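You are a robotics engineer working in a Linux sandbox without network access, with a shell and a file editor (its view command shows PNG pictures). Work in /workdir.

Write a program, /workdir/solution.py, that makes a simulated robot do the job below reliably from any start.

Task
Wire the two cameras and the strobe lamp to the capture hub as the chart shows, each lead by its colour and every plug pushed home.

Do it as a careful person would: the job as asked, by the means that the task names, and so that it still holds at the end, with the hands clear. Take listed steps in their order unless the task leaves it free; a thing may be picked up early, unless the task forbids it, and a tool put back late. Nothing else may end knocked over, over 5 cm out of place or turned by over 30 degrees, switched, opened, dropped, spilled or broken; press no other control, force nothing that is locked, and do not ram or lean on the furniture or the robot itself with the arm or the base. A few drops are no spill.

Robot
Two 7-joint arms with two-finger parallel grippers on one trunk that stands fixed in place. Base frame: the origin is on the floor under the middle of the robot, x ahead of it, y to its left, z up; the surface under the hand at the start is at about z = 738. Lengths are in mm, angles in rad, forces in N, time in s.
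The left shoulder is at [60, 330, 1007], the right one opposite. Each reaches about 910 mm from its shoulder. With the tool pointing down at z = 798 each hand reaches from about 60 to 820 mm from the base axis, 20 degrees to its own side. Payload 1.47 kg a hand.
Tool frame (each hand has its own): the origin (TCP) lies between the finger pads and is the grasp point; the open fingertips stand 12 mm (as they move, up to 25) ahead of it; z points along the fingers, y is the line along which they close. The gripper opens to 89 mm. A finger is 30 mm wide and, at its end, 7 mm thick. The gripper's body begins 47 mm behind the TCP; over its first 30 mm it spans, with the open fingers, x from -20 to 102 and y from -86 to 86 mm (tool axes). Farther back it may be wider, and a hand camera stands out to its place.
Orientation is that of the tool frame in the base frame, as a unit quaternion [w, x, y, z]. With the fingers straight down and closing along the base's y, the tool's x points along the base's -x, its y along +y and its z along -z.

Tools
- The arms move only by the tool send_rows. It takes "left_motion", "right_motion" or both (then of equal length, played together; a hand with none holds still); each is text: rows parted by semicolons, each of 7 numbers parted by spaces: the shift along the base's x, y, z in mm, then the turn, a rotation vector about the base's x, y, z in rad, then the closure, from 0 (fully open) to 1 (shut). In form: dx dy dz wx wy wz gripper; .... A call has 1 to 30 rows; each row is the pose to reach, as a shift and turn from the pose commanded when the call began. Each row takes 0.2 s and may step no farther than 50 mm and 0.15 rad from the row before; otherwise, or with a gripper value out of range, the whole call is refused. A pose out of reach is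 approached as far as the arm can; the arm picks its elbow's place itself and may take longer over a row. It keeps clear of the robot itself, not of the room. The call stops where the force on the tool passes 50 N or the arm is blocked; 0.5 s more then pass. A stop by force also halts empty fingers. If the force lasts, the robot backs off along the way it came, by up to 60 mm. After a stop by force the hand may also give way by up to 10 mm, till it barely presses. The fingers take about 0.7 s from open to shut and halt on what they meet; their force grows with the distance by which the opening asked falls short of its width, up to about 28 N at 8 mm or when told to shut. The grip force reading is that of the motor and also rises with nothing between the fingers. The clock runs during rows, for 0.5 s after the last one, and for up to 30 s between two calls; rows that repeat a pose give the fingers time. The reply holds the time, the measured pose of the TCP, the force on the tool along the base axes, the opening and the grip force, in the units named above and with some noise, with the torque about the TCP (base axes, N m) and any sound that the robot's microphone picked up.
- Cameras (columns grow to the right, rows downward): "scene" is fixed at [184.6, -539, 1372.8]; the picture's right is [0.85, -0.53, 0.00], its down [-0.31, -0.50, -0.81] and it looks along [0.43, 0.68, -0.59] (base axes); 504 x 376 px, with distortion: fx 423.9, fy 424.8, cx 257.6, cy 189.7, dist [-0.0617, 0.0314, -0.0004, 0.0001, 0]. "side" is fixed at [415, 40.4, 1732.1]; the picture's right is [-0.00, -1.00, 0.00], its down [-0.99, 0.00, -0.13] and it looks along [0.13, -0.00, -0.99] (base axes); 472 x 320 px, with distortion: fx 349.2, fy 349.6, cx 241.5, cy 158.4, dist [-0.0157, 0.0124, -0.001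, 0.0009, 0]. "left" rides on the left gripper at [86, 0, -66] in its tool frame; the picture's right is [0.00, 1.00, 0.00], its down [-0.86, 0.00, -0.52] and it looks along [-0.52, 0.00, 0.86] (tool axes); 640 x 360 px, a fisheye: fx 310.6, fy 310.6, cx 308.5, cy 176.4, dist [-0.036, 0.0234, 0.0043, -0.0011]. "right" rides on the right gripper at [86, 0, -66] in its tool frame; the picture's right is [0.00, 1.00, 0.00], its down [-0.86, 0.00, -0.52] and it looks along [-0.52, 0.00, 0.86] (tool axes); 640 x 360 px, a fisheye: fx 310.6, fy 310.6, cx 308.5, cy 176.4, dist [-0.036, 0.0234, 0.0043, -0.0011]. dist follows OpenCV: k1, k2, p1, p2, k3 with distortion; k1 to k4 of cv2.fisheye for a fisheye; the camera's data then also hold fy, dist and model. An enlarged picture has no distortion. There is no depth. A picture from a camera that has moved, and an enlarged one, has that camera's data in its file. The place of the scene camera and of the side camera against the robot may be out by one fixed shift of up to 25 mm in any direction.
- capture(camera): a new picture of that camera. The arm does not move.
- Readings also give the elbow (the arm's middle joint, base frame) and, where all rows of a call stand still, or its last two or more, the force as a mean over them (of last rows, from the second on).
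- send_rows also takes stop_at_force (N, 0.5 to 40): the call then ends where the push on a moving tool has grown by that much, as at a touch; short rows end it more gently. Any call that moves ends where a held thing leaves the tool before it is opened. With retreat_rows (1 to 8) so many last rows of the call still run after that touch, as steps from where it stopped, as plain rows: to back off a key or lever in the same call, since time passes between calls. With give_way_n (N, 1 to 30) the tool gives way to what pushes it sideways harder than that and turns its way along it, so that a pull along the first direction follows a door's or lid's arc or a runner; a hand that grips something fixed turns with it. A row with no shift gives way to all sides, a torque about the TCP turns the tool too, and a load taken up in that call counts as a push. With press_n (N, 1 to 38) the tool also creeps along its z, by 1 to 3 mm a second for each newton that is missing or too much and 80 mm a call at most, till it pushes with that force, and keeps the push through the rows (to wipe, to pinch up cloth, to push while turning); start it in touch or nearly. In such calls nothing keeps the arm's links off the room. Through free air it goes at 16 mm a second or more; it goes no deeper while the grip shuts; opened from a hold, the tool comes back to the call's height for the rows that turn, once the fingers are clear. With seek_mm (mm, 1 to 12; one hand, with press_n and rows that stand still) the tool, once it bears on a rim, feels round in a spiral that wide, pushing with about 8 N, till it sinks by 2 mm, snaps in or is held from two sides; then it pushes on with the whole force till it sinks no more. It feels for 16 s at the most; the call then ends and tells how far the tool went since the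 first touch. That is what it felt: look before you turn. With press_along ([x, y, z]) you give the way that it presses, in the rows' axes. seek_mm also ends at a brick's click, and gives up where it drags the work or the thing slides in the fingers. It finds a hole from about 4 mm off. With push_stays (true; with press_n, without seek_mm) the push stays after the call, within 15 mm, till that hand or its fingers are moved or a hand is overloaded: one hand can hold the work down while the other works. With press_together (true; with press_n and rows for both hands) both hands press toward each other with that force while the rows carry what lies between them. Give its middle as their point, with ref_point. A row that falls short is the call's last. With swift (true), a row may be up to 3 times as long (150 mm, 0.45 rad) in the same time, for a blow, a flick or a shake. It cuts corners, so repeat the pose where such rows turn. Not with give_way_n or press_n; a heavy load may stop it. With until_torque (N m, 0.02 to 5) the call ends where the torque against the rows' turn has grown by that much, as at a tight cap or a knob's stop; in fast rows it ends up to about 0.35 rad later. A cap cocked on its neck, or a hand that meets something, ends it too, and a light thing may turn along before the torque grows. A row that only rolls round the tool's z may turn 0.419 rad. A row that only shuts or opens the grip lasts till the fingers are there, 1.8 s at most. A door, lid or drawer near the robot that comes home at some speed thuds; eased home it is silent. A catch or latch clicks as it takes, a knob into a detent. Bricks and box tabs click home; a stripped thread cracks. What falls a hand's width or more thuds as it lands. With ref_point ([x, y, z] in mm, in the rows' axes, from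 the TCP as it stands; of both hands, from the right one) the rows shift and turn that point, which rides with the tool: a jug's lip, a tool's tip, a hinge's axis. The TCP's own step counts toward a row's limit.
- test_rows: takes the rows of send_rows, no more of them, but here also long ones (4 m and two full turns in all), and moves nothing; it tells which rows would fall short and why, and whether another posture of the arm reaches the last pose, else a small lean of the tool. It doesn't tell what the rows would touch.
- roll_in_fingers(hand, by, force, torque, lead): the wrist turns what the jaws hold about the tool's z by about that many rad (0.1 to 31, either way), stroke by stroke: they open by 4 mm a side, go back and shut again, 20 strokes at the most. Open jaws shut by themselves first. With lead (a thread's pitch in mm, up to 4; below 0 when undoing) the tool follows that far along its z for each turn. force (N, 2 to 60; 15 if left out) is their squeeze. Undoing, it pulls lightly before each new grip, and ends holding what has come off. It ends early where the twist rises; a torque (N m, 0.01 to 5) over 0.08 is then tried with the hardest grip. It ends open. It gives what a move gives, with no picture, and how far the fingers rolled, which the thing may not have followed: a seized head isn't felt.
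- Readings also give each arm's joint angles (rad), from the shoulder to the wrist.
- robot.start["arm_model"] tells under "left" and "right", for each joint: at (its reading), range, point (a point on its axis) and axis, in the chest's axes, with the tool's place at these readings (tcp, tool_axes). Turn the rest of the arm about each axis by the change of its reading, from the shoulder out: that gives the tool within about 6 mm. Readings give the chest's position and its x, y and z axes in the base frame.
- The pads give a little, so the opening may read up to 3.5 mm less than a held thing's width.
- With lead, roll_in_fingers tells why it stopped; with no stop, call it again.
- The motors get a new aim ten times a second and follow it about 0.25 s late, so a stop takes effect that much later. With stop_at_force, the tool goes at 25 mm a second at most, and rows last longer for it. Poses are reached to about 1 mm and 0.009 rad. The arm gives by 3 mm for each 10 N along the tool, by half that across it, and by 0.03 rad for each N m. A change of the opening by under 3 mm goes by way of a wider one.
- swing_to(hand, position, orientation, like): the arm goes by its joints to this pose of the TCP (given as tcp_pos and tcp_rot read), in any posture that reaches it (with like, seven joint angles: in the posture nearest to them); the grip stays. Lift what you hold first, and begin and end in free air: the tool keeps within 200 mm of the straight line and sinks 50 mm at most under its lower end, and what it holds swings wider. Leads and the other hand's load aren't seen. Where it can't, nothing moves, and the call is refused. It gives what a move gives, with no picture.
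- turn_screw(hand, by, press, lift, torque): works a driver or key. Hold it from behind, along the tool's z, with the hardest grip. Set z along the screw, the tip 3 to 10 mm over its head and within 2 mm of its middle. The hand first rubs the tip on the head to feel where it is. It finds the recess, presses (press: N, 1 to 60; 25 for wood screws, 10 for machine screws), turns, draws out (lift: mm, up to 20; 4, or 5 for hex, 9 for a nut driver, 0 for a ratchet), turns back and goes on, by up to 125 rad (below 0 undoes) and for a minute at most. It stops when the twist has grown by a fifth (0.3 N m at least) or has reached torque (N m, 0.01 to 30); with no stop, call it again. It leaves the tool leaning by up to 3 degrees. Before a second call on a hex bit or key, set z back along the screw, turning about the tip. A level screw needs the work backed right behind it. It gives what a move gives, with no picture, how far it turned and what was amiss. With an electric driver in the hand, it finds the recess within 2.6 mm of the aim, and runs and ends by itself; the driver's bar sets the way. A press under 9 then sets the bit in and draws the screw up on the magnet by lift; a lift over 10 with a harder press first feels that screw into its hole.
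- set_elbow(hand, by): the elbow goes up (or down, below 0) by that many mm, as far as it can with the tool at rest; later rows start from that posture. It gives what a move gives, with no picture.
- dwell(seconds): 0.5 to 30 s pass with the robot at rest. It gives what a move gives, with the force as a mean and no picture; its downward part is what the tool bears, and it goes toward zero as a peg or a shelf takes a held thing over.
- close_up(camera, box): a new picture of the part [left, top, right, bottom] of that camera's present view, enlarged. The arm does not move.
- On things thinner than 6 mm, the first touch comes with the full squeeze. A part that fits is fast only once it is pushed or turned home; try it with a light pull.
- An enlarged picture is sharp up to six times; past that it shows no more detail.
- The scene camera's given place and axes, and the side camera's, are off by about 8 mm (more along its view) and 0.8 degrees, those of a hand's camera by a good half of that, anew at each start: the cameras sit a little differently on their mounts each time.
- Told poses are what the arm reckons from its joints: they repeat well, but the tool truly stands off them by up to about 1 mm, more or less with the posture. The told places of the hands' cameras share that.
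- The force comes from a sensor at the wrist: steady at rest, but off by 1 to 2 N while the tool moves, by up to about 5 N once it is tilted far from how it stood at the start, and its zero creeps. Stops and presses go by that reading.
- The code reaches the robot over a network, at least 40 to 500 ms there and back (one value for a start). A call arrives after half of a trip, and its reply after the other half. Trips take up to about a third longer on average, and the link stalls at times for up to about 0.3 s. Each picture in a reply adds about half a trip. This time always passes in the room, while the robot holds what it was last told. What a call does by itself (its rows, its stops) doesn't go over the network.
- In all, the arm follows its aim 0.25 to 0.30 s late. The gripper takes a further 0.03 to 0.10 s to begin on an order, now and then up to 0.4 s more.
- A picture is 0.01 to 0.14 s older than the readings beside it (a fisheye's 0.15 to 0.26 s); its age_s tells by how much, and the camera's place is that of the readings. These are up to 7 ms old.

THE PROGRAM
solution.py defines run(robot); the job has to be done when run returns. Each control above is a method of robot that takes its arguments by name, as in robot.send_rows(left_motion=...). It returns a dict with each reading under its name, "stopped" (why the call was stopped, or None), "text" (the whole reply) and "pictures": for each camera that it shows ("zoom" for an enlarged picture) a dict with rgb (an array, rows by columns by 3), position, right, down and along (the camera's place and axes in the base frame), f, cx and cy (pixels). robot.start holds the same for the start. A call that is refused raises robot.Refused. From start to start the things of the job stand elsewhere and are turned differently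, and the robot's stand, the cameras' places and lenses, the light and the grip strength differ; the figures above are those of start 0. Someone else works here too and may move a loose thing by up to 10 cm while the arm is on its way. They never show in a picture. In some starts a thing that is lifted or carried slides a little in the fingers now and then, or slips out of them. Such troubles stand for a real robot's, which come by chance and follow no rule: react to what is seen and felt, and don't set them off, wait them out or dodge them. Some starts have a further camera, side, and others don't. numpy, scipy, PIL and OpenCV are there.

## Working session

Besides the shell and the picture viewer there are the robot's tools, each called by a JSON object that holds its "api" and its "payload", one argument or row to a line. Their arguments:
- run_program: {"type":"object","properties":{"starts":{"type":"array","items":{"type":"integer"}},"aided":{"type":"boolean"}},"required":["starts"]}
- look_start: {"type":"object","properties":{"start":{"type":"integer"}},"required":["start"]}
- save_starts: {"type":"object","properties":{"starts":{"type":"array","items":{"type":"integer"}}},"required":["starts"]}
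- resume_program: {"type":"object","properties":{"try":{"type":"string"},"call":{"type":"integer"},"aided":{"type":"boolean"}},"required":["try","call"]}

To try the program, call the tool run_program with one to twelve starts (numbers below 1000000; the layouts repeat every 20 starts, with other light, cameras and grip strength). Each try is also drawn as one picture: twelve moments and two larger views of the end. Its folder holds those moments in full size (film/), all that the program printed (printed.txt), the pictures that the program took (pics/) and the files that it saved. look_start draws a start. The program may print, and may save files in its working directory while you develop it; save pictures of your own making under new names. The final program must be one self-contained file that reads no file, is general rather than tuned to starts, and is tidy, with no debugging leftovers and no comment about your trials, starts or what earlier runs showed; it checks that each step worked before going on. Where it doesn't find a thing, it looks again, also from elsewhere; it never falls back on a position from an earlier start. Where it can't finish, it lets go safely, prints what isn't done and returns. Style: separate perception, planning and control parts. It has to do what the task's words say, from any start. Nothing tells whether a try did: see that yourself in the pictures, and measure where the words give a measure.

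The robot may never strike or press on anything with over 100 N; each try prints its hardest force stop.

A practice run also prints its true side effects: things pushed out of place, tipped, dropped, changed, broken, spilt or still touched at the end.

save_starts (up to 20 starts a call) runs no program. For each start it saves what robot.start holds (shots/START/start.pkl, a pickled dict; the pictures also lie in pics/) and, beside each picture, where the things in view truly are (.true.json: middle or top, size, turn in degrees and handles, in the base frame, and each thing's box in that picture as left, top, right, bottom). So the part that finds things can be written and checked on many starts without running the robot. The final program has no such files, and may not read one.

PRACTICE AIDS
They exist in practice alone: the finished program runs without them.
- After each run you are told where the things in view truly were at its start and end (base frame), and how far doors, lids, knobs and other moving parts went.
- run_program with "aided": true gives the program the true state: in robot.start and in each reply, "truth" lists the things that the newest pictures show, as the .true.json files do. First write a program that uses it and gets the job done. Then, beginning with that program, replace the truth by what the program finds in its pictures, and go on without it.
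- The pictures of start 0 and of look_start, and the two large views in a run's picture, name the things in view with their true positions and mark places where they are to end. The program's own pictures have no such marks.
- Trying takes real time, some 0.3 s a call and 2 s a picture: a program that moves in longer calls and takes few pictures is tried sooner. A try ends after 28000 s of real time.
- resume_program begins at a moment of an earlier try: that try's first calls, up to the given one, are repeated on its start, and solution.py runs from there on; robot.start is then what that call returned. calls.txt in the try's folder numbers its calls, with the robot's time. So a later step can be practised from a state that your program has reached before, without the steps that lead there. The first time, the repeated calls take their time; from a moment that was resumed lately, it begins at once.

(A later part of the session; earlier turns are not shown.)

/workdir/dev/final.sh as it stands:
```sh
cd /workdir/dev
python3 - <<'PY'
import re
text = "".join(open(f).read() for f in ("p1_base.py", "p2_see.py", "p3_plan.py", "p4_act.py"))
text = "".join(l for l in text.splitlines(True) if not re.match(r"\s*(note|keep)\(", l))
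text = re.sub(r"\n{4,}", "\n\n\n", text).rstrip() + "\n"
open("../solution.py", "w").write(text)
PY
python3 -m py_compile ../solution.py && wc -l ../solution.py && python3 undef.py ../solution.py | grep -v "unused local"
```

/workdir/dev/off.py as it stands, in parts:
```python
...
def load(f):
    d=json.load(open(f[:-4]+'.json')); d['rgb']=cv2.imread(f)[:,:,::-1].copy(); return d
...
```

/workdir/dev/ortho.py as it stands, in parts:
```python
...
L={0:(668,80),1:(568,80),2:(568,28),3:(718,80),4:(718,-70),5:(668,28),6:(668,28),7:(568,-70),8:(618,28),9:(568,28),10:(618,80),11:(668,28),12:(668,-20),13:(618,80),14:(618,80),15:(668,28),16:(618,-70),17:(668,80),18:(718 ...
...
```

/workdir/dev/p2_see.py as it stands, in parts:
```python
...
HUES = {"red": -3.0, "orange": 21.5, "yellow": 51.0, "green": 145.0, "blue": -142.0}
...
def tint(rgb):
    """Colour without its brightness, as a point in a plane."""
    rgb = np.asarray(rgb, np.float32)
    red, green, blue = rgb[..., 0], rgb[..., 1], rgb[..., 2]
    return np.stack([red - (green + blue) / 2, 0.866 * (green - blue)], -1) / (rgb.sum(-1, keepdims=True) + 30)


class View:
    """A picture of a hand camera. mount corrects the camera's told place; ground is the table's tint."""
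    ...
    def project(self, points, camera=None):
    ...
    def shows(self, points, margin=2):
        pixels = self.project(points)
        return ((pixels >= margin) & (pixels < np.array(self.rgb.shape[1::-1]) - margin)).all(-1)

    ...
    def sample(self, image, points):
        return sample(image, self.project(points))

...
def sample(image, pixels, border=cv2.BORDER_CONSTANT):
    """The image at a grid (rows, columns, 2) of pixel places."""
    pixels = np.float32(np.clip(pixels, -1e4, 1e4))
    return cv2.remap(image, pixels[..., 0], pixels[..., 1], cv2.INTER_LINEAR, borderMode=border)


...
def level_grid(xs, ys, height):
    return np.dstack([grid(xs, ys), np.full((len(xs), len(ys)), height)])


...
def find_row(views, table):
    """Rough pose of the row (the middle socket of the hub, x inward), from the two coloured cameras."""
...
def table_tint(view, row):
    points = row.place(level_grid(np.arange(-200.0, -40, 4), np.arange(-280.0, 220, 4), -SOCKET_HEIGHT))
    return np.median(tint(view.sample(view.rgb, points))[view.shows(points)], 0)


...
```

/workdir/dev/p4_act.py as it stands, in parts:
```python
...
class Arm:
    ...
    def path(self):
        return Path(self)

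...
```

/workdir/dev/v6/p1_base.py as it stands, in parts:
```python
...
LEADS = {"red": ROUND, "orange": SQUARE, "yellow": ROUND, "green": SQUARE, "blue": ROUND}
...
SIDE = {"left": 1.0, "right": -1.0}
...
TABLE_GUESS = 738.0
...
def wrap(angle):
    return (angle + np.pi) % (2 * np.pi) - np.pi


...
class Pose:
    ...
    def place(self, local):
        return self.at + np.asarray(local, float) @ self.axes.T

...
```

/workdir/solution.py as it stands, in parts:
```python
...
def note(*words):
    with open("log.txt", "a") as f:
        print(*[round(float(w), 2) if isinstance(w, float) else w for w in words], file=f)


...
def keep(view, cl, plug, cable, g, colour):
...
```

```bash
cd /workdir/dev; mkdir -p v7; cp p?_*.py v7/; sh final.sh; cp ../solution.py solution_v7.py; ls ../shots | tr '\n' ' '; cat ../runs/025_*/log.txt | grep -c TROUBLE; grep -h "TROUBLE\|halt\|sought" ../runs/025_*/log.txt ../runs/024_start101[0-79]/log.txt | cut -c1-170
```

```text
1412 ../solution.py
unused globals ['run']
long lines []
0 1 10 11 12 13 14 15 16 17 18 19 2 3 4 5 6 7 8 9 0
   halt stopped in row 8 (right hand): the force on the tool changed by as muc [-0.2 -0.6  0.4  0.  -0.  -0. ] [ 0.2  0.  -0.1] []
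   halt stopped in row 11 (left hand): the force on the tool changed by as muc [-0.   0.2  0.1 -0.  -0.  -0. ] [ 0.1 -0.2 -0.5] []
   halt stopped in row 13 (right hand): the force on the tool changed by as mu [-5.2  0.1  1.  -0.   0.   0. ] [-0.6  0.  -0.6] []
   halt stopped in row 11 (right hand): the force on the tool changed by as mu [-3.6  0.2  1.2 -0.  -0.  -0. ] [ 6.2  1.7 -1.5] []
   halt stopped in row 11 (right hand): the force on the tool changed by as mu [-5.1  0.5  0.6 -0.   0.   0. ] [-0.4  0.   0. ] []
   halt stopped in row 7 (left hand): the force on the tool changed by as much [ 0.3  0.   0.4  0.  -0.  -0. ] [0.2 0.  0.5] []
   halt stopped in row 13 (right hand): the force on the tool changed by as mu [-5.6  0.6  1.  -0.   0.   0. ] [-0.8 -0.1 -0.2] []
   halt stopped in row 13 (right hand): the force on the tool changed by as mu [-5.7  0.1  0.5  0.   0.   0. ] [ 0.3 -0.2  0. ] []
   halt stopped in row 12 (right hand): the force on the tool changed by as mu [ 0.4 -0.4  0.4 -0.  -0.  -0. ] [ 0.1 -0.2  0.3] []
   halt stopped in row 8 (right hand): the force on the tool changed by as muc [-0.1  0.2  0.3 -0.   0.  -0. ] [ 0.3 -0.3  0.4] []
   halt stopped in row 10 (left hand): the force on the tool changed by as muc [ 0.2  0.1  0.1  0.  -0.  -0. ] [-0.1  0.2  0.3] []
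   halt stopped in row 13 (left hand): the force on the tool changed by as muc [-4.4 -0.   0.1  0.   0.  -0. ] [-0.6 -0.3 -0.2] []
   halt stopped in row 9 (right hand): the force on the tool changed by as muc [-0.3  0.6  0.2 -0.  -0.   0. ] [ 0.2 -0.3  0.2] []
   halt stopped in row 6 (right hand): the force on the tool changed by as muc [ 0.1 -0.1  0.3 -0.  -0.  -0. ] [ 0.  -0.2  0.2] []
   halt stopped in row 10 (right hand): the force on the tool changed by as mu [-3.   0.1  0.7 -0.  -0.  -0. ] [ 2.6 -1.1  0. ] []
   halt stopped in row 10 (right hand): the force on the tool changed by as mu [-3.3  0.1  0.9 -0.  -0.   0. ] [ 5.8  2.5 -1. ] []
   halt stopped in row 7 (left hand): the force on the tool changed by as much [-0.1  0.3  0.1 -0.  -0.   0. ] [-0.4 -0.3 -0.3] []
   halt stopped in row 10 (left hand): the force on the tool changed by as muc [-3.3 -0.1  1.1  0.   0.   0. ] [0.9 0.4 1. ] []
   halt stopped in row 11 (right hand): the force on the tool changed by as mu [-2.9  0.1  0.6  0.   0.  -0. ] [ 4.6  0.1 -1.8] []
   halt stopped in row 10 (left hand): the force on the tool changed by as muc [-3.4  0.1  0.4 -0.   0.  -0. ] [ 3.7 -0.3 -1.9] []
   halt stopped in row 12 (right hand): the force on the tool changed by as mu [-3.2  0.   0.4  0.   0.   0. ] [ 3.   0.6 -0.4] []
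   halt stopped in row 10 (right hand): the force on the tool changed by as mu [ 0.2  0.1  0.1 -0.  -0.  -0. ] [-0.3 -0.2  0. ] []
   halt stopped in row 11 (left hand): the force on the tool changed by as muc [ 0.2 -0.1  0.4 -0.  -0.   0. ] [ 0.1  0.1 -0.1] []
   halt stopped in row 10 (left hand): the force on the tool changed by as muc [-4.2 -0.4  0.3 -0.   0.   0. ] [ 3.  -0.8 -1.1] []
   halt stopped in row 7 (left hand): the force on the tool changed by as much [-0.3  0.2  0.4 -0.  -0.   0. ] [-0.3  0.3  0.6] []
   halt stopped in row 13 (right hand): the force on the tool changed by as mu [-4.6  0.5 -0.4 -0.   0.  -0. ] [-0.6  0.2  0.6] []
   halt stopped in row 13 (right hand): the force on the tool changed by as mu [-3.2  0.2  0.4  0.   0.   0. ] [ 2.   1.6 -0.1] []
   halt stopped in row 7 (right hand): the force on the tool changed by as muc [-10.5   0.1   0.6   0.   -0.    0. ] [0.7 0.1 1.7] []
   halt stopped in row 11 (right hand): the force on the tool changed by as mu [-3.7  0.3  0.9 -0.   0.  -0. ] [4.1 1.2 0.2] []
   halt stopped in row 11 (right hand): the force on the tool changed by as mu [-4.1  0.3  0.1 -0.   0.  -0. ] [-0.9 -0.6  0. ] []
   halt stopped in row 11 (left hand): the force on the tool changed by as muc [ 0.3  0.2  0.3 -0.   0.  -0. ] [ 0.2 -0.2  0.4] []
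   halt stopped in row 13 (right hand): the force on the tool changed by as mu [-4.4  0.2  0.3 -0.   0.  -0. ] [ 0.  -0.2  0.2] []
   halt stopped in row 9 (right hand): the force on the tool changed by as muc [ 0.6 -0.3  0.5  0.   0.   0. ] [0.1 0.3 0.9] []
   halt stopped in row 8 (right hand): the force on the tool changed by as muc [-0.4 -0.1  0.3  0.  -0.   0. ] [0.2 0.3 0. ] []
   halt stopped in row 10 (right hand): the force on the tool changed by as mu [-3.5  0.   0.9  0.   0.  -0. ] [ 3.6  0.9 -1. ] []
   halt stopped in row 9 (left hand): the force on the tool changed by as much [ 0.5  0.2 -0.1  0.   0.   0. ] [ 0.5 -0.1  0.5] []
   halt stopped in row 12 (right hand): the force on the tool changed by as mu [-5.5  0.2  0.5 -0.   0.   0. ] [ 0.3 -0.4  0.1] []
   halt stopped in row 11 (right hand): the force on the tool changed by as mu [-4.8 -0.3  0.7 -0.   0.   0. ] [-0.4  0.4 -1.1] []
   halt stopped in row 10 (left hand): the force on the tool changed by as muc [ 0.2  0.2  0.3 -0.  -0.   0. ] [ 0.  -0.1  0. ] []
   halt stopped in row 10 (left hand): the force on the tool changed by as muc [-3.1 -0.3  0.4 -0.   0.  -0. ] [ 3.2 -1.2 -1.6] []
   halt stopped in row 7 (left hand): the force on the tool changed by as much [-0.1 -0.   0.5  0.  -0.  -0. ] [-0.4 -0.3  0.1] []
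   halt stopped in row 10 (left hand): the force on the tool changed by as muc [-4.  -0.2  0.8  0.   0.   0. ] [ 1.9 -0.4 -0.5] []
   halt stopped in row 13 (left hand): the force on the tool changed by as muc [-4.4 -0.1  0.2  0.   0.   0. ] [-0.3  0.   0.1] []
   halt stopped in row 10 (right hand): the force on the tool changed by as mu [-3.4 -0.3  0.8 -0.  -0.   0. ] [ 2.5 -0.2 -0.7] []
   halt stopped in row 10 (left hand): the force on the tool changed by as muc [ 0.3 -1.1  1.9 -0.   0.  -0. ] [-0.3  0.5  1. ] []
   halt stopped in row 8 (left hand): the force on the tool changed by as much [ 0.1 -0.4  3.9  0.  -0.   0. ] [-0.5  0.5  0.8] []
   halt stopped in row 8 (left hand): the force on the tool changed by as much [ 0.3  0.2  1.4  0.  -0.  -0. ] [-0.3  0.4  0.4] []
   halt stopped in row 12 (left hand): the force on the tool changed by as muc [-4.4 -0.6 -0.   0.   0.  -0. ] [-1.2  0.3 -0.3] []
   halt stopped in row 9 (right hand): the force on the tool changed by as muc [ 0.5 -0.4 -0.3 -0.   0.  -0. ] [-0.1  0.   0.7] []
   halt stopped in row 9 (left hand): the force on the tool changed by as much [0.3 0.2 0.2 0.  0.  0. ] [0.4 0.  0.4] []
   halt stopped in row 5 (left hand): the force on the tool changed by as much [ 0.   1.   0.1  0.   0.  -0. ] [0.1 0.1 0.7] []
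   halt stopped in row 12 (right hand): the force on the tool changed by as mu [-4.4  0.5  0.4 -0.   0.  -0. ] [0.  0.2 0.8] []
   halt stopped in row 11 (left hand): the force on the tool changed by as muc [-0.2  0.6  0.3 -0.  -0.   0. ] [-0.1  0.3  0.5] []
   halt stopped in row 7 (left hand): the force on the tool changed by as much [-0.6 -0.2 -0.1  0.  -0.   0. ] [-0.1 -0.3  0.1] []
   halt stopped in row 7 (left hand): the force on the tool changed by as much [-0.  -0.2  0.1 -0.   0.   0. ] [-0.3  0.4  0.4] []
   halt stopped in row 10 (right hand): the force on the tool changed by as mu [ 0.1 -0.7 -0.1  0.   0.   0. ] [ 0.1 -0.1  0.2] []
   halt stopped in row 10 (right hand): the force on the tool changed by as mu [-3.2  0.   0.9  0.  -0.  -0. ] [ 5.3  1.2 -0.7] []
   halt stopped in row 12 (right hand): the force on the tool changed by as mu [-3.9 -0.3  0.6 -0.   0.   0. ] [ 3.7  0.4 -1.3] []
```

{"api": "save_starts", "payload": {
  "starts": [2000,2001,2002,2003,2004,2005,2006,2007,2008,2009,2010,2011,2012,2013,2014,2015,2016,2017,2018,2019]
}}

```text
shots/2000: start.pkl, pics/000_scene.true.json, pics/000_right.true.json, pics/000_left.true.json, pics/000_side.true.json
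shots/2001: start.pkl, pics/000_scene.true.json, pics/000_right.true.json, pics/000_left.true.json, pics/000_side.true.json
shots/2002: start.pkl, pics/000_scene.true.json, pics/000_right.true.json, pics/000_left.true.json, pics/000_side.true.json
shots/2003: start.pkl, pics/000_scene.true.json, pics/000_right.true.json, pics/000_left.true.json, pics/000_side.true.json
shots/2004: start.pkl, pics/000_scene.true.json, pics/000_right.true.json, pics/000_left.true.json, pics/000_side.true.json
shots/2005: start.pkl, pics/000_scene.true.json, pics/000_right.true.json, pics/000_left.true.json, pics/000_side.true.json
shots/2006: start.pkl, pics/000_scene.true.json, pics/000_right.true.json, pics/000_left.true.json, pics/000_side.true.json
shots/2007: start.pkl, pics/000_scene.true.json, pics/000_right.true.json, pics/000_left.true.json, pics/000_side.true.json
shots/2008: start.pkl, pics/000_scene.true.json, pics/000_right.true.json, pics/000_left.true.json, pics/000_side.true.json
shots/2009: start.pkl, pics/000_scene.true.json, pics/000_right.true.json, pics/000_left.true.json, pics/000_side.true.json
shots/2010: start.pkl, pics/000_scene.true.json, pics/000_right.true.json, pics/000_left.true.json, pics/000_side.true.json
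shots/2011: start.pkl, pics/000_scene.true.json, pics/000_right.true.json, pics/000_left.true.json, pics/000_side.true.json
shots/2012: start.pkl, pics/000_scene.true.json, pics/000_right.true.json, pics/000_left.true.json, pics/000_side.true.json
shots/2013: start.pkl, pics/000_scene.true.json, pics/000_right.true.json, pics/000_left.true.json, pics/000_side.true.json
shots/2014: start.pkl, pics/000_scene.true.json, pics/000_right.true.json, pics/000_left.true.json, pics/000_side.true.json
shots/2015: start.pkl, pics/000_scene.true.json, pics/000_right.true.json, pics/000_left.true.json, pics/000_side.true.json
shots/2016: start.pkl, pics/000_scene.true.json, pics/000_right.true.json, pics/000_left.true.json, pics/000_side.true.json
shots/2017: start.pkl, pics/000_scene.true.json, pics/000_right.true.json, pics/000_left.true.json, pics/000_side.true.json
shots/2018: start.pkl, pics/000_scene.true.json, pics/000_right.true.json, pics/000_left.true.json, pics/000_side.true.json
shots/2019: start.pkl, pics/000_scene.true.json, pics/000_right.true.json, pics/000_left.true.json, pics/000_side.true.json
```

```bash
cd /workdir/dev; head -c 600 ../shots/2000/pics/000_left.true.json; echo; cat > t_hue.py <<'EOF'
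from off import *
from ortho import L
import off; off.note=lambda *a: None
def truth(s):
    out=[]
    for cam in ('left','right','side','scene'):
        f=f'/workdir/shots/{s%20}/pics/000_{cam}.true.json'
        if os.path.exists(f):
            d=json.load(open(f)); d=d if isinstance(d,list) else d.get('things',d)
            for t in d:
                if t['name'].endswith(' plug'):
                    p=np.array(t['middle'],float)
                    if all(np.linalg.norm(p-q)>3 for _,q in out): out.append((t['name'].split()[0],p))
    return out
dirs={int(re.search(r'start(\d+)',d).group(1)):d for d in glob.glob('/workdir/runs/0*_start*') if os.path.exists(d+'/pics/000_left.png')}
dirs.update({int(os.path.basename(d)):d for d in glob.glob('/workdir/shots/*')})
rows=[]
for s,d in sorted(dirs.items()):
    vs={h:View(load(f'{d}/pics/000_{h}.png')) for h in SIDE}
    row=find_row(list(vs.values()),TABLE_GUESS)
    if row is None: print(s,'no row'); continue
    err=row.at[:2]-L[s%20]
    for h,v in vs.items():
        g=table_tint(v,row); pts=row.place(level_grid(np.arange(-200.,-40,4),np.arange(-280.,220,4),-38.))
        br=np.median(v.sample(v.rgb,pts)[v.shows(pts)],0)
        hs={c:[] for c in LEADS}
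        for c,p in truth(s):
            if not v.shows(p,10): continue
            u=np.int32(np.round(v.project(p))); a=(tint(cv2.GaussianBlur(v.rgb,(0,0),.6)[u[1]-7:u[1]+8,u[0]-7:u[0]+8])-g).reshape(-1,2)
            n=np.linalg.norm(a,axis=1); hue=np.degrees(wrap(np.arctan2(a[:,1],a[:,0])-np.radians(HUES[c])))
            k=(n>0.12)&(np.abs(hue)<22)
            if k.sum()>25: k&=n>np.median(n[k]); hs[c].append([np.median(hue[k]),np.median(n[k])])
        m=np.array([np.median(hs[c],0) if hs[c] else [np.nan]*2 for c in LEADS])
        rows.append(np.r_[s,h=='right',err,g*100,br.max(),m[:,0],m[:,1]*100])
R=np.array(rows); np.set_printoptions(precision=1)
print(len(R),'start hand | row err | ground | bright | hue off r o y g b | strength r o y g b')
for n,f in (('mean',np.nanmean),('std',np.nanstd),('min',np.nanmin),('max',np.nanmax)): print(n,f(R,0)[2:])
for c in range(2,R.shape[1]): print(c,[int(R[i,0]) for i in (np.nanargmin(R[:,c]),np.nanargmax(R[:,c]))],end=';')
EOF
python3 t_hue.py 2>&1 | tail -12
```

```text
{"time_s": 0.0, "things": [{"name": "red lead", "centre": [475.0, 135.0, 743.0], "corners": [[420.0, 153.0, 742.0], [429.0, 103.0, 742.0], [552.0, 120.0, 747.0], [544.0, 171.0, 747.0]], "top_z": 747.0, "box": [229, 79, 292, 178]}, {"name": "red plug", "centre": [568.0, 175.0, 747.0], "size": [15.0, 15.0, 52.0], "yaw": -82.0, "tilt": 90, "foot_top_z": [740.0, 755.0], "box": [286, 172, 300, 203]}, {"name": "red plug", "centre": [576.0, 124.0, 747.0], "size": [15.0, 15.0, 52.0], "yaw": -82.0, "tilt": 90, "foot_top_z": [740.0, 755.0], "box": [251, 175, 266, 207]}, {"name": "green lead", "centre": 
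Traceback (most recent call last):
  File "/workdir/dev/t_hue.py", line 27, in <module>
    for c,p in truth(s):
               ~~~~~^^^
  File "/workdir/dev/t_hue.py", line 12, in truth
    p=np.array(t['middle'],float)
               ~^^^^^^^^^^
KeyError: 'middle'
```

```bash
cd /workdir/dev; sed -i "s/t\['middle'\]/t['centre']/" t_hue.py; python3 t_hue.py 2>&1 | tail -12
```

```text
198 start hand | row err | ground | bright | hue off r o y g b | strength r o y g b
mean [ -0.6  -0.2   4.4   4.1 182.2   0.   -0.5  -0.7  -1.5   0.7  32.5  28.6  25.5  20.   31.4]
std [ 4.   3.4  1.4  0.6 17.3  0.4  0.9  1.   1.2  0.8  0.9  0.7  0.9  0.5  0.6]
min [-11.6  -8.7  -0.6   2.1 138.8  -1.1  -3.8  -4.2  -5.6  -3.8  29.3  26.5  21.8  18.5  29.4]
max [ 10.2   9.7  12.1   6.  249.9   1.5   3.    6.6   2.3   3.7  34.8  30.   27.8  21.7  32.6]
2 [118, 2002];3 [2007, 2002];4 [1010, 110];5 [1010, 110];6 [1015, 1014];7 [110, 1014];8 [110, 1010];9 [110, 1014];10 [1019, 110];11 [110, 1010];12 [1007, 2019];13 [2007, 2010];14 [1017, 1010];15 [1038, 110];16 [200, 15];
```

```bash
cd /workdir; cmp solution.py dev/solution_v7.py && echo same; grep -c "note(\|keep(\|open(" solution.py; md5sum solution.py
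```

```text
same
0
3a2646695650e0db574d3dfc3658f2a6  solution.py
```

{"api": "run_program", "payload": {
  "starts": [3000,3001,3002,3003,3004,3005,3006,3007,3008,3009]
}}

```text
start 3000: the program ran to its end; ended at 579 s after 257 calls; force stops 0; side effects: none; picture: runs/027_start3000/film.png
truly, at the start (base frame, mm): red lead middle [475.0, 135.0, 743.0]; red plug middle [568.0, 175.0, 747.0], turned -82.0 degrees; red plug middle [576.0, 123.0, 747.0], turned -82.0 degrees; green lead middle [433.0, 259.0, 743.0]; green plug middle [534.0, 279.0, 747.0], turned -94.0 degrees; green plug middle [530.0, 227.0, 747.0], turned -94.0 degrees; blue lead middle [457.0, 48.0, 747.0]; blue plug middle [549.0, 77.0, 748.0], turned 113.0 degrees; blue plug middle [528.0, -8.0, 747.0], turned 47.0 degrees; orange lead middle [474.0, -196.0, 743.0]; orange plug middle [559.0, -137.0, 747.0], turned -70.0 degrees; orange plug middle [576.0, -186.0, 747.0], turned -70.0 degrees; yellow lead middle [501.0, -51.0, 743.0]; yellow plug middle [600.0, -33.0, 747.0], turned -94.0 degrees; yellow plug middle [597.0, -85.0, 747.0], turned -95.0 degrees; marker block middle [564.0, 455.0, 752.0], turned -96.0 degrees
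truly, at the end (base frame, mm): red lead middle [564.0, 210.0, 761.0]; red plug middle [652.0, 297.0, 778.0], turned -90.0 degrees; red plug middle [652.0, 124.0, 778.0], turned -91.0 degrees; green lead middle [556.0, 210.0, 763.0]; green plug middle [654.0, 253.0, 778.0], turned -90.0 degrees; green plug middle [654.0, 168.0, 778.0], turned -90.0 degrees; blue lead middle [573.0, -36.0, 776.0]; blue plug middle [652.0, 36.0, 778.0], turned 90.0 degrees; blue plug middle [652.0, -93.0, 778.0], turned 89.0 degrees; orange lead middle [572.0, -30.0, 766.0]; orange plug middle [654.0, 80.0, 778.0], turned -90.0 degrees; orange plug middle [654.0, -137.0, 778.0], turned -90.0 degrees; yellow lead middle [570.0, -112.0, 763.0]; yellow plug middle [652.0, -8.0, 778.0], turned -89.0 degrees; yellow plug middle [652.0, -217.0, 778.0], turned -90.0 degrees; marker block middle [564.0, 455.0, 752.0], turned -96.0 degrees
all ten plugs are home

start 3001: the program ran to its end; ended at 477 s after 253 calls; force stops 0; side effects: none; picture: runs/027_start3001/film.png
truly, at the start (base frame, mm): red lead middle [347.0, 143.0, 743.0]; red plug middle [447.0, 157.0, 747.0], turned -97.0 degrees; red plug middle [441.0, 106.0, 747.0], turned -97.0 degrees; green lead middle [387.0, 276.0, 743.0]; green plug middle [486.0, 304.0, 747.0], turned -88.0 degrees; green plug middle [488.0, 252.0, 747.0], turned -88.0 degrees; blue lead middle [409.0, 71.0, 743.0]; blue plug middle [510.0, 87.0, 747.0], turned -99.0 degrees; blue plug middle [503.0, 36.0, 747.0], turned -99.0 degrees; orange lead middle [354.0, -206.0, 743.0]; orange plug middle [449.0, -166.0, 747.0], turned -82.0 degrees; orange plug middle [456.0, -218.0, 747.0], turned -82.0 degrees; yellow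 lead middle [380.0, -56.0, 743.0]; yellow plug middle [480.0, -37.0, 747.0], turned -94.0 degrees; yellow plug middle [476.0, -89.0, 747.0], turned -94.0 degrees; marker block middle [464.0, 455.0, 752.0], turned -96.0 degrees
truly, at the end (base frame, mm): red lead middle [464.0, 210.0, 761.0]; red plug middle [552.0, 297.0, 778.0], turned -90.0 degrees; red plug middle [552.0, 124.0, 778.0], turned -91.0 degrees; green lead middle [456.0, 211.0, 763.0]; green plug middle [554.0, 253.0, 778.0], turned -90.0 degrees; green plug middle [554.0, 168.0, 778.0], turned -90.0 degrees; blue lead middle [458.0, -33.0, 762.0]; blue plug middle [552.0, 36.0, 778.0], turned -90.0 degrees; blue plug middle [552.0, -93.0, 778.0], turned -90.0 degrees; orange lead middle [471.0, -28.0, 770.0]; orange plug middle [554.0, 80.0, 778.0], turned -90.0 degrees; orange plug middle [554.0, -136.0, 779.0], turned -90.0 degrees; yellow lead middle [470.0, -112.0, 765.0]; yellow plug middle [552.0, -8.0, 778.0], turned -90.0 degrees; yellow plug middle [552.0, -217.0, 778.0], turned -90.0 degrees; marker block middle [464.0, 455.0, 752.0], turned -96.0 degrees
all ten plugs are home

start 3002: the program ran to its end; ended at 512 s after 248 calls; force stops 0; side effects: none; picture: runs/027_start3002/film.png
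truly, at the start (base frame, mm): red lead middle [338.0, 83.0, 743.0]; red plug middle [422.0, 113.0, 747.0], turned -89.0 degrees; red plug middle [447.0, 79.0, 747.0], turned -82.0 degrees; green lead middle [363.0, 185.0, 743.0]; green plug middle [449.0, 236.0, 747.0], turned -74.0 degrees; green plug middle [468.0, 189.0, 747.0], turned -76.0 degrees; blue lead middle [361.0, 11.0, 743.0]; blue plug middle [458.0, 43.0, 747.0], turned -86.0 degrees; blue plug middle [459.0, -8.0, 747.0], turned -87.0 degrees; orange lead middle [400.0, -276.0, 743.0]; orange plug middle [471.0, -201.0, 747.0], turned -58.0 degrees; orange plug middle [499.0, -245.0, 747.0], turned -58.0 degrees; yellow lead middle [388.0, -78.0, 743.0]; yellow plug middle [488.0, -66.0, 747.0], turned -98.0 degrees; yellow plug middle [481.0, -117.0, 747.0], turned -98.0 degrees; marker block middle [464.0, 405.0, 752.0], turned -96.0 degrees
truly, at the end (base frame, mm): red lead middle [463.0, 161.0, 762.0]; red plug middle [552.0, 247.0, 778.0], turned -90.0 degrees; red plug middle [552.0, 74.0, 778.0], turned -91.0 degrees; green lead middle [456.0, 160.0, 765.0]; green plug middle [554.0, 203.0, 779.0], turned -90.0 degrees; green plug middle [554.0, 118.0, 778.0], turned -90.0 degrees; blue lead middle [459.0, -79.0, 762.0]; blue plug middle [552.0, -14.0, 778.0], turned -90.0 degrees; blue plug middle [552.0, -143.0, 778.0], turned -90.0 degrees; orange lead middle [471.0, -78.0, 769.0]; orange plug middle [554.0, 30.0, 778.0], turned -90.0 degrees; orange plug middle [554.0, -186.0, 778.0], turned -90.0 degrees; yellow lead middle [470.0, -162.0, 764.0]; yellow plug middle [552.0, -58.0, 778.0], turned -90.0 degrees; yellow plug middle [552.0, -267.0, 778.0], turned -91.0 degrees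; marker block middle [464.0, 405.0, 752.0], turned -96.0 degrees
all ten plugs are home

start 3003: the program ran to its end; ended at 553 s after 258 calls; force stops 0; side effects: none; picture: runs/027_start3003/film.png
truly, at the start (base frame, mm): red lead middle [492.0, 138.0, 743.0]; red plug middle [591.0, 156.0, 747.0], turned -95.0 degrees; red plug middle [587.0, 104.0, 747.0], turned -95.0 degrees; green lead middle [553.0, 316.0, 743.0]; green plug middle [654.0, 295.0, 747.0], turned -116.0 degrees; green plug middle [631.0, 248.0, 747.0], turned -116.0 degrees; blue lead middle [548.0, 19.0, 743.0]; blue plug middle [640.0, 60.0, 747.0], turned -81.0 degrees; blue plug middle [648.0, 9.0, 747.0], turned -81.0 degrees; orange lead middle [550.0, -198.0, 743.0]; orange plug middle [653.0, -191.0, 747.0], turned -101.0 degrees; orange plug middle [643.0, -242.0, 747.0], turned -101.0 degrees; yellow lead middle [537.0, -104.0, 747.0]; yellow plug middle [633.0, -79.0, 747.0], turned 112.0 degrees; yellow plug middle [621.0, -126.0, 748.0], turned 65.0 degrees
truly, at the end (base frame, mm): red lead middle [614.0, 209.0, 761.0]; red plug middle [702.0, 297.0, 778.0], turned -90.0 degrees; red plug middle [702.0, 124.0, 778.0], turned -91.0 degrees; green lead middle [606.0, 211.0, 763.0]; green plug middle [704.0, 253.0, 778.0], turned -90.0 degrees; green plug middle [704.0, 168.0, 778.0], turned -90.0 degrees; blue lead middle [608.0, -29.0, 763.0]; blue plug middle [702.0, 36.0, 778.0], turned -90.0 degrees; blue plug middle [702.0, -93.0, 778.0], turned -91.0 degrees; orange lead middle [621.0, -29.0, 770.0]; orange plug middle [704.0, 80.0, 778.0], turned -90.0 degrees; orange plug middle [704.0, -137.0, 779.0], turned -90.0 degrees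; yellow lead middle [621.0, -112.0, 771.0]; yellow plug middle [702.0, -217.0, 778.0], turned 89.0 degrees; yellow plug middle [702.0, -8.0, 778.0], turned 91.0 degrees; marker block middle [559.0, 555.0, 752.0], turned -6.0 degrees
all ten plugs are home

start 3004: the program ran to its end; ended at 529 s after 281 calls; force stops 0; side effects: none; picture: runs/027_start3004/film.png
truly, at the start (base frame, mm): red lead middle [541.0, -14.0, 743.0]; red plug middle [641.0, 5.0, 747.0], turned -93.0 degrees; red plug middle [637.0, -46.0, 747.0], turned -94.0 degrees; green lead middle [498.0, 72.0, 743.0]; green plug middle [593.0, 112.0, 747.0], turned -77.0 degrees; green plug middle [600.0, 65.0, 747.0], turned -82.0 degrees; blue lead middle [546.0, -137.0, 743.0]; blue plug middle [638.0, -94.0, 747.0], turned -79.0 degrees; blue plug middle [647.0, -145.0, 747.0], turned -79.0 degrees; orange lead middle [502.0, -361.0, 743.0]; orange plug middle [599.0, -325.0, 747.0], turned -84.0 degrees; orange plug middle [604.0, -377.0, 747.0], turned -84.0 degrees; yellow lead middle [513.0, -257.0, 743.0]; yellow plug middle [599.0, -203.0, 747.0], turned -73.0 degrees; yellow plug middle [614.0, -252.0, 747.0], turned -73.0 degrees
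truly, at the end (base frame, mm): red lead middle [613.0, 59.0, 761.0]; red plug middle [702.0, 147.0, 778.0], turned -90.0 degrees; red plug middle [702.0, -26.0, 778.0], turned -90.0 degrees; green lead middle [606.0, 60.0, 764.0]; green plug middle [704.0, 103.0, 778.0], turned -90.0 degrees; green plug middle [704.0, 18.0, 778.0], turned -90.0 degrees; blue lead middle [608.0, -178.0, 764.0]; blue plug middle [702.0, -114.0, 778.0], turned -90.0 degrees; blue plug middle [702.0, -243.0, 778.0], turned -90.0 degrees; orange lead middle [621.0, -178.0, 770.0]; orange plug middle [704.0, -70.0, 778.0], turned -90.0 degrees; orange plug middle [704.0, -286.0, 778.0], turned -90.0 degrees; yellow lead middle [620.0, -262.0, 765.0]; yellow plug middle [702.0, -158.0, 778.0], turned -90.0 degrees; yellow plug middle [702.0, -367.0, 778.0], turned -90.0 degrees; marker block middle [559.0, 405.0, 752.0], turned -6.0 degrees
all ten plugs are home

start 3005: the program ran to its end; ended at 545 s after 261 calls; force stops 0; side effects: none; picture: runs/027_start3005/film.png
truly, at the start (base frame, mm): red lead middle [500.0, 44.0, 744.0]; red plug middle [575.0, 111.0, 747.0], turned -62.0 degrees; red plug middle [600.0, 66.0, 747.0], turned -64.0 degrees; green lead middle [476.0, 183.0, 743.0]; green plug middle [567.0, 232.0, 747.0], turned -76.0 degrees; green plug middle [579.0, 181.0, 747.0], turned -76.0 degrees; blue lead middle [507.0, -9.0, 744.0]; blue plug middle [603.0, 22.0, 748.0], turned -89.0 degrees; blue plug middle [607.0, -33.0, 747.0], turned -88.0 degrees; orange lead middle [463.0, -216.0, 743.0]; orange plug middle [566.0, -223.0, 747.0], turned -109.0 degrees; orange plug middle [549.0, -272.0, 747.0], turned -109.0 degrees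; yellow lead middle [500.0, -120.0, 743.0]; yellow plug middle [599.0, -98.0, 747.0], turned -92.0 degrees; yellow plug middle [597.0, -150.0, 747.0], turned -92.0 degrees; marker block middle [564.0, 405.0, 752.0], turned -96.0 degrees
truly, at the end (base frame, mm): red lead middle [582.0, 128.0, 770.0]; red plug middle [652.0, 247.0, 778.0], turned -89.0 degrees; red plug middle [652.0, 74.0, 778.0], turned -89.0 degrees; green lead middle [555.0, 161.0, 769.0]; green plug middle [654.0, 203.0, 779.0], turned -90.0 degrees; green plug middle [654.0, 118.0, 778.0], turned -90.0 degrees; blue lead middle [582.0, -39.0, 769.0]; blue plug middle [652.0, -14.0, 778.0], turned -91.0 degrees; blue plug middle [652.0, -142.0, 778.0], turned -92.0 degrees; orange lead middle [571.0, -78.0, 769.0]; orange plug middle [654.0, 30.0, 778.0], turned -90.0 degrees; orange plug middle [654.0, -187.0, 778.0], turned -90.0 degrees; yellow lead middle [570.0, -162.0, 763.0]; yellow plug middle [652.0, -58.0, 778.0], turned -89.0 degrees; yellow plug middle [652.0, -267.0, 778.0], turned -90.0 degrees; marker block middle [509.0, 505.0, 752.0], turned -6.0 degrees
all ten plugs are home

start 3006: the program ran to its end; ended at 535 s after 269 calls; force stops 0; side effects: none; picture: runs/027_start3006/film.png
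truly, at the start (base frame, mm): red lead middle [473.0, 120.0, 743.0]; red plug middle [574.0, 122.0, 747.0], turned -104.0 degrees; red plug middle [562.0, 72.0, 747.0], turned -104.0 degrees; green lead middle [497.0, 209.0, 743.0]; green plug middle [583.0, 266.0, 747.0], turned -71.0 degrees; green plug middle [599.0, 217.0, 747.0], turned -71.0 degrees; blue lead middle [490.0, -46.0, 743.0]; blue plug middle [572.0, 16.0, 747.0], turned -66.0 degrees; blue plug middle [588.0, -32.0, 747.0], turned -68.0 degrees; orange lead middle [474.0, -206.0, 743.0]; orange plug middle [576.0, -191.0, 747.0], turned -97.0 degrees; orange plug middle [570.0, -243.0, 747.0], turned -97.0 degrees; yellow lead middle [470.0, -114.0, 744.0]; yellow plug middle [569.0, -99.0, 748.0], turned -94.0 degrees; yellow plug middle [566.0, -150.0, 747.0], turned -98.0 degrees; marker block middle [564.0, 405.0, 752.0], turned -96.0 degrees
truly, at the end (base frame, mm): red lead middle [564.0, 160.0, 761.0]; red plug middle [652.0, 247.0, 778.0], turned -90.0 degrees; red plug middle [652.0, 74.0, 778.0], turned -91.0 degrees; green lead middle [556.0, 161.0, 764.0]; green plug middle [654.0, 203.0, 778.0], turned -90.0 degrees; green plug middle [654.0, 118.0, 778.0], turned -90.0 degrees; blue lead middle [558.0, -79.0, 764.0]; blue plug middle [652.0, -14.0, 778.0], turned -90.0 degrees; blue plug middle [652.0, -143.0, 778.0], turned -90.0 degrees; orange lead middle [571.0, -78.0, 770.0]; orange plug middle [654.0, 30.0, 778.0], turned -89.0 degrees; orange plug middle [654.0, -187.0, 779.0], turned -90.0 degrees; yellow lead middle [570.0, -162.0, 765.0]; yellow plug middle [652.0, -58.0, 778.0], turned -89.0 degrees; yellow plug middle [652.0, -267.0, 778.0], turned -90.0 degrees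; marker block middle [509.0, 505.0, 752.0], turned -6.0 degrees
all ten plugs are home

start 3007: the program ran to its end; ended at 516 s after 247 calls; force stops 0; side effects: none; picture: runs/027_start3007/film.png
truly, at the start (base frame, mm): red lead middle [390.0, 23.0, 743.0]; red plug middle [490.0, 36.0, 747.0], turned -98.0 degrees; red plug middle [483.0, -15.0, 747.0], turned -98.0 degrees; green lead middle [369.0, 127.0, 743.0]; green plug middle [471.0, 142.0, 747.0], turned -97.0 degrees; green plug middle [466.0, 90.0, 747.0], turned -97.0 degrees; blue lead middle [351.0, -105.0, 743.0]; blue plug middle [447.0, -74.0, 747.0], turned -87.0 degrees; blue plug middle [450.0, -126.0, 747.0], turned -87.0 degrees; orange lead middle [391.0, -326.0, 743.0]; orange plug middle [490.0, -298.0, 747.0], turned -89.0 degrees; orange plug middle [491.0, -350.0, 747.0], turned -89.0 degrees; yellow lead middle [325.0, -214.0, 743.0]; yellow plug middle [422.0, -185.0, 747.0], turned -88.0 degrees; yellow plug middle [424.0, -236.0, 747.0], turned -88.0 degrees; marker block middle [464.0, 305.0, 752.0], turned -96.0 degrees
truly, at the end (base frame, mm): red lead middle [464.0, 60.0, 761.0]; red plug middle [552.0, 147.0, 778.0], turned -90.0 degrees; red plug middle [552.0, -26.0, 779.0], turned -91.0 degrees; green lead middle [456.0, 61.0, 764.0]; green plug middle [554.0, 103.0, 778.0], turned -90.0 degrees; green plug middle [554.0, 18.0, 778.0], turned -90.0 degrees; blue lead middle [459.0, -179.0, 762.0]; blue plug middle [552.0, -114.0, 778.0], turned -90.0 degrees; blue plug middle [552.0, -243.0, 778.0], turned -90.0 degrees; orange lead middle [472.0, -178.0, 769.0]; orange plug middle [554.0, -70.0, 778.0], turned -90.0 degrees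; orange plug middle [554.0, -287.0, 778.0], turned -90.0 degrees; yellow lead middle [470.0, -262.0, 763.0]; yellow plug middle [552.0, -158.0, 778.0], turned -89.0 degrees; yellow plug middle [552.0, -367.0, 778.0], turned -90.0 degrees; marker block middle [409.0, 405.0, 752.0], turned -6.0 degrees
all ten plugs are home

start 3008: the program ran to its end; ended at 464 s after 244 calls; force stops 0; side effects: none; picture: runs/027_start3008/film.png
truly, at the start (base frame, mm): red lead middle [452.0, 41.0, 743.0]; red plug middle [525.0, 112.0, 747.0], turned -60.0 degrees; red plug middle [550.0, 66.0, 747.0], turned -61.0 degrees; green lead middle [422.0, 232.0, 743.0]; green plug middle [523.0, 214.0, 747.0], turned -115.0 degrees; green plug middle [501.0, 167.0, 747.0], turned -115.0 degrees; blue lead middle [406.0, -12.0, 744.0]; blue plug middle [505.0, 3.0, 748.0], turned -94.0 degrees; blue plug middle [501.0, -49.0, 747.0], turned -98.0 degrees; orange lead middle [458.0, -210.0, 743.0]; orange plug middle [561.0, -200.0, 747.0], turned -99.0 degrees; orange plug middle [552.0, -252.0, 747.0], turned -99.0 degrees; yellow lead middle [431.0, -105.0, 743.0]; yellow plug middle [532.0, -93.0, 747.0], turned -98.0 degrees; yellow plug middle [525.0, -144.0, 747.0], turned -98.0 degrees; marker block middle [514.0, 405.0, 752.0], turned -96.0 degrees
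truly, at the end (base frame, mm): red lead middle [514.0, 160.0, 761.0]; red plug middle [602.0, 247.0, 778.0], turned -90.0 degrees; red plug middle [602.0, 74.0, 778.0], turned -90.0 degrees; green lead middle [506.0, 161.0, 763.0]; green plug middle [604.0, 203.0, 778.0], turned -90.0 degrees; green plug middle [604.0, 118.0, 778.0], turned -90.0 degrees; blue lead middle [508.0, -79.0, 763.0]; blue plug middle [602.0, -14.0, 778.0], turned -90.0 degrees; blue plug middle [602.0, -143.0, 778.0], turned -90.0 degrees; orange lead middle [521.0, -78.0, 770.0]; orange plug middle [604.0, 30.0, 778.0], turned -89.0 degrees; orange plug middle [604.0, -187.0, 778.0], turned -90.0 degrees; yellow lead middle [520.0, -162.0, 764.0]; yellow plug middle [602.0, -58.0, 778.0], turned -90.0 degrees; yellow plug middle [602.0, -267.0, 778.0], turned -90.0 degrees; marker block middle [459.0, 505.0, 752.0], turned -6.0 degrees
all ten plugs are home

start 3009: the program ran to its end; ended at 526 s after 268 calls; force stops 0; side effects: none; picture: runs/027_start3009/film.png
truly, at the start (base frame, mm): red lead middle [385.0, 131.0, 744.0]; red plug middle [484.0, 133.0, 747.0], turned -104.0 degrees; red plug middle [476.0, 81.0, 747.0], turned -104.0 degrees; green lead middle [368.0, 198.0, 744.0]; green plug middle [455.0, 255.0, 747.0], turned -70.0 degrees; green plug middle [470.0, 205.0, 747.0], turned -71.0 degrees; blue lead middle [366.0, -16.0, 743.0]; blue plug middle [457.0, 27.0, 747.0], turned -79.0 degrees; blue plug middle [467.0, -24.0, 747.0], turned -79.0 degrees; orange lead middle [363.0, -241.0, 743.0]; orange plug middle [453.0, -191.0, 747.0], turned -75.0 degrees; orange plug middle [466.0, -241.0, 747.0], turned -75.0 degrees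; yellow lead middle [339.0, -96.0, 743.0]; yellow plug middle [437.0, -68.0, 747.0], turned -89.0 degrees; yellow plug middle [438.0, -120.0, 747.0], turned -89.0 degrees; marker block middle [464.0, 405.0, 752.0], turned -96.0 degrees
truly, at the end (base frame, mm): red lead middle [463.0, 161.0, 761.0]; red plug middle [552.0, 247.0, 778.0], turned -90.0 degrees; red plug middle [552.0, 75.0, 778.0], turned -92.0 degrees; green lead middle [456.0, 161.0, 764.0]; green plug middle [554.0, 203.0, 778.0], turned -90.0 degrees; green plug middle [554.0, 118.0, 778.0], turned -90.0 degrees; blue lead middle [458.0, -79.0, 763.0]; blue plug middle [552.0, -14.0, 778.0], turned -90.0 degrees; blue plug middle [552.0, -143.0, 778.0], turned -90.0 degrees; orange lead middle [471.0, -78.0, 770.0]; orange plug middle [554.0, 30.0, 778.0], turned -89.0 degrees; orange plug middle [554.0, -187.0, 778.0], turned -90.0 degrees; yellow lead middle [470.0, -161.0, 764.0]; yellow plug middle [552.0, -58.0, 778.0], turned -90.0 degrees; yellow plug middle [552.0, -267.0, 778.0], turned -90.0 degrees; marker block middle [464.0, 405.0, 752.0], turned -96.0 degrees
all ten plugs are home
```

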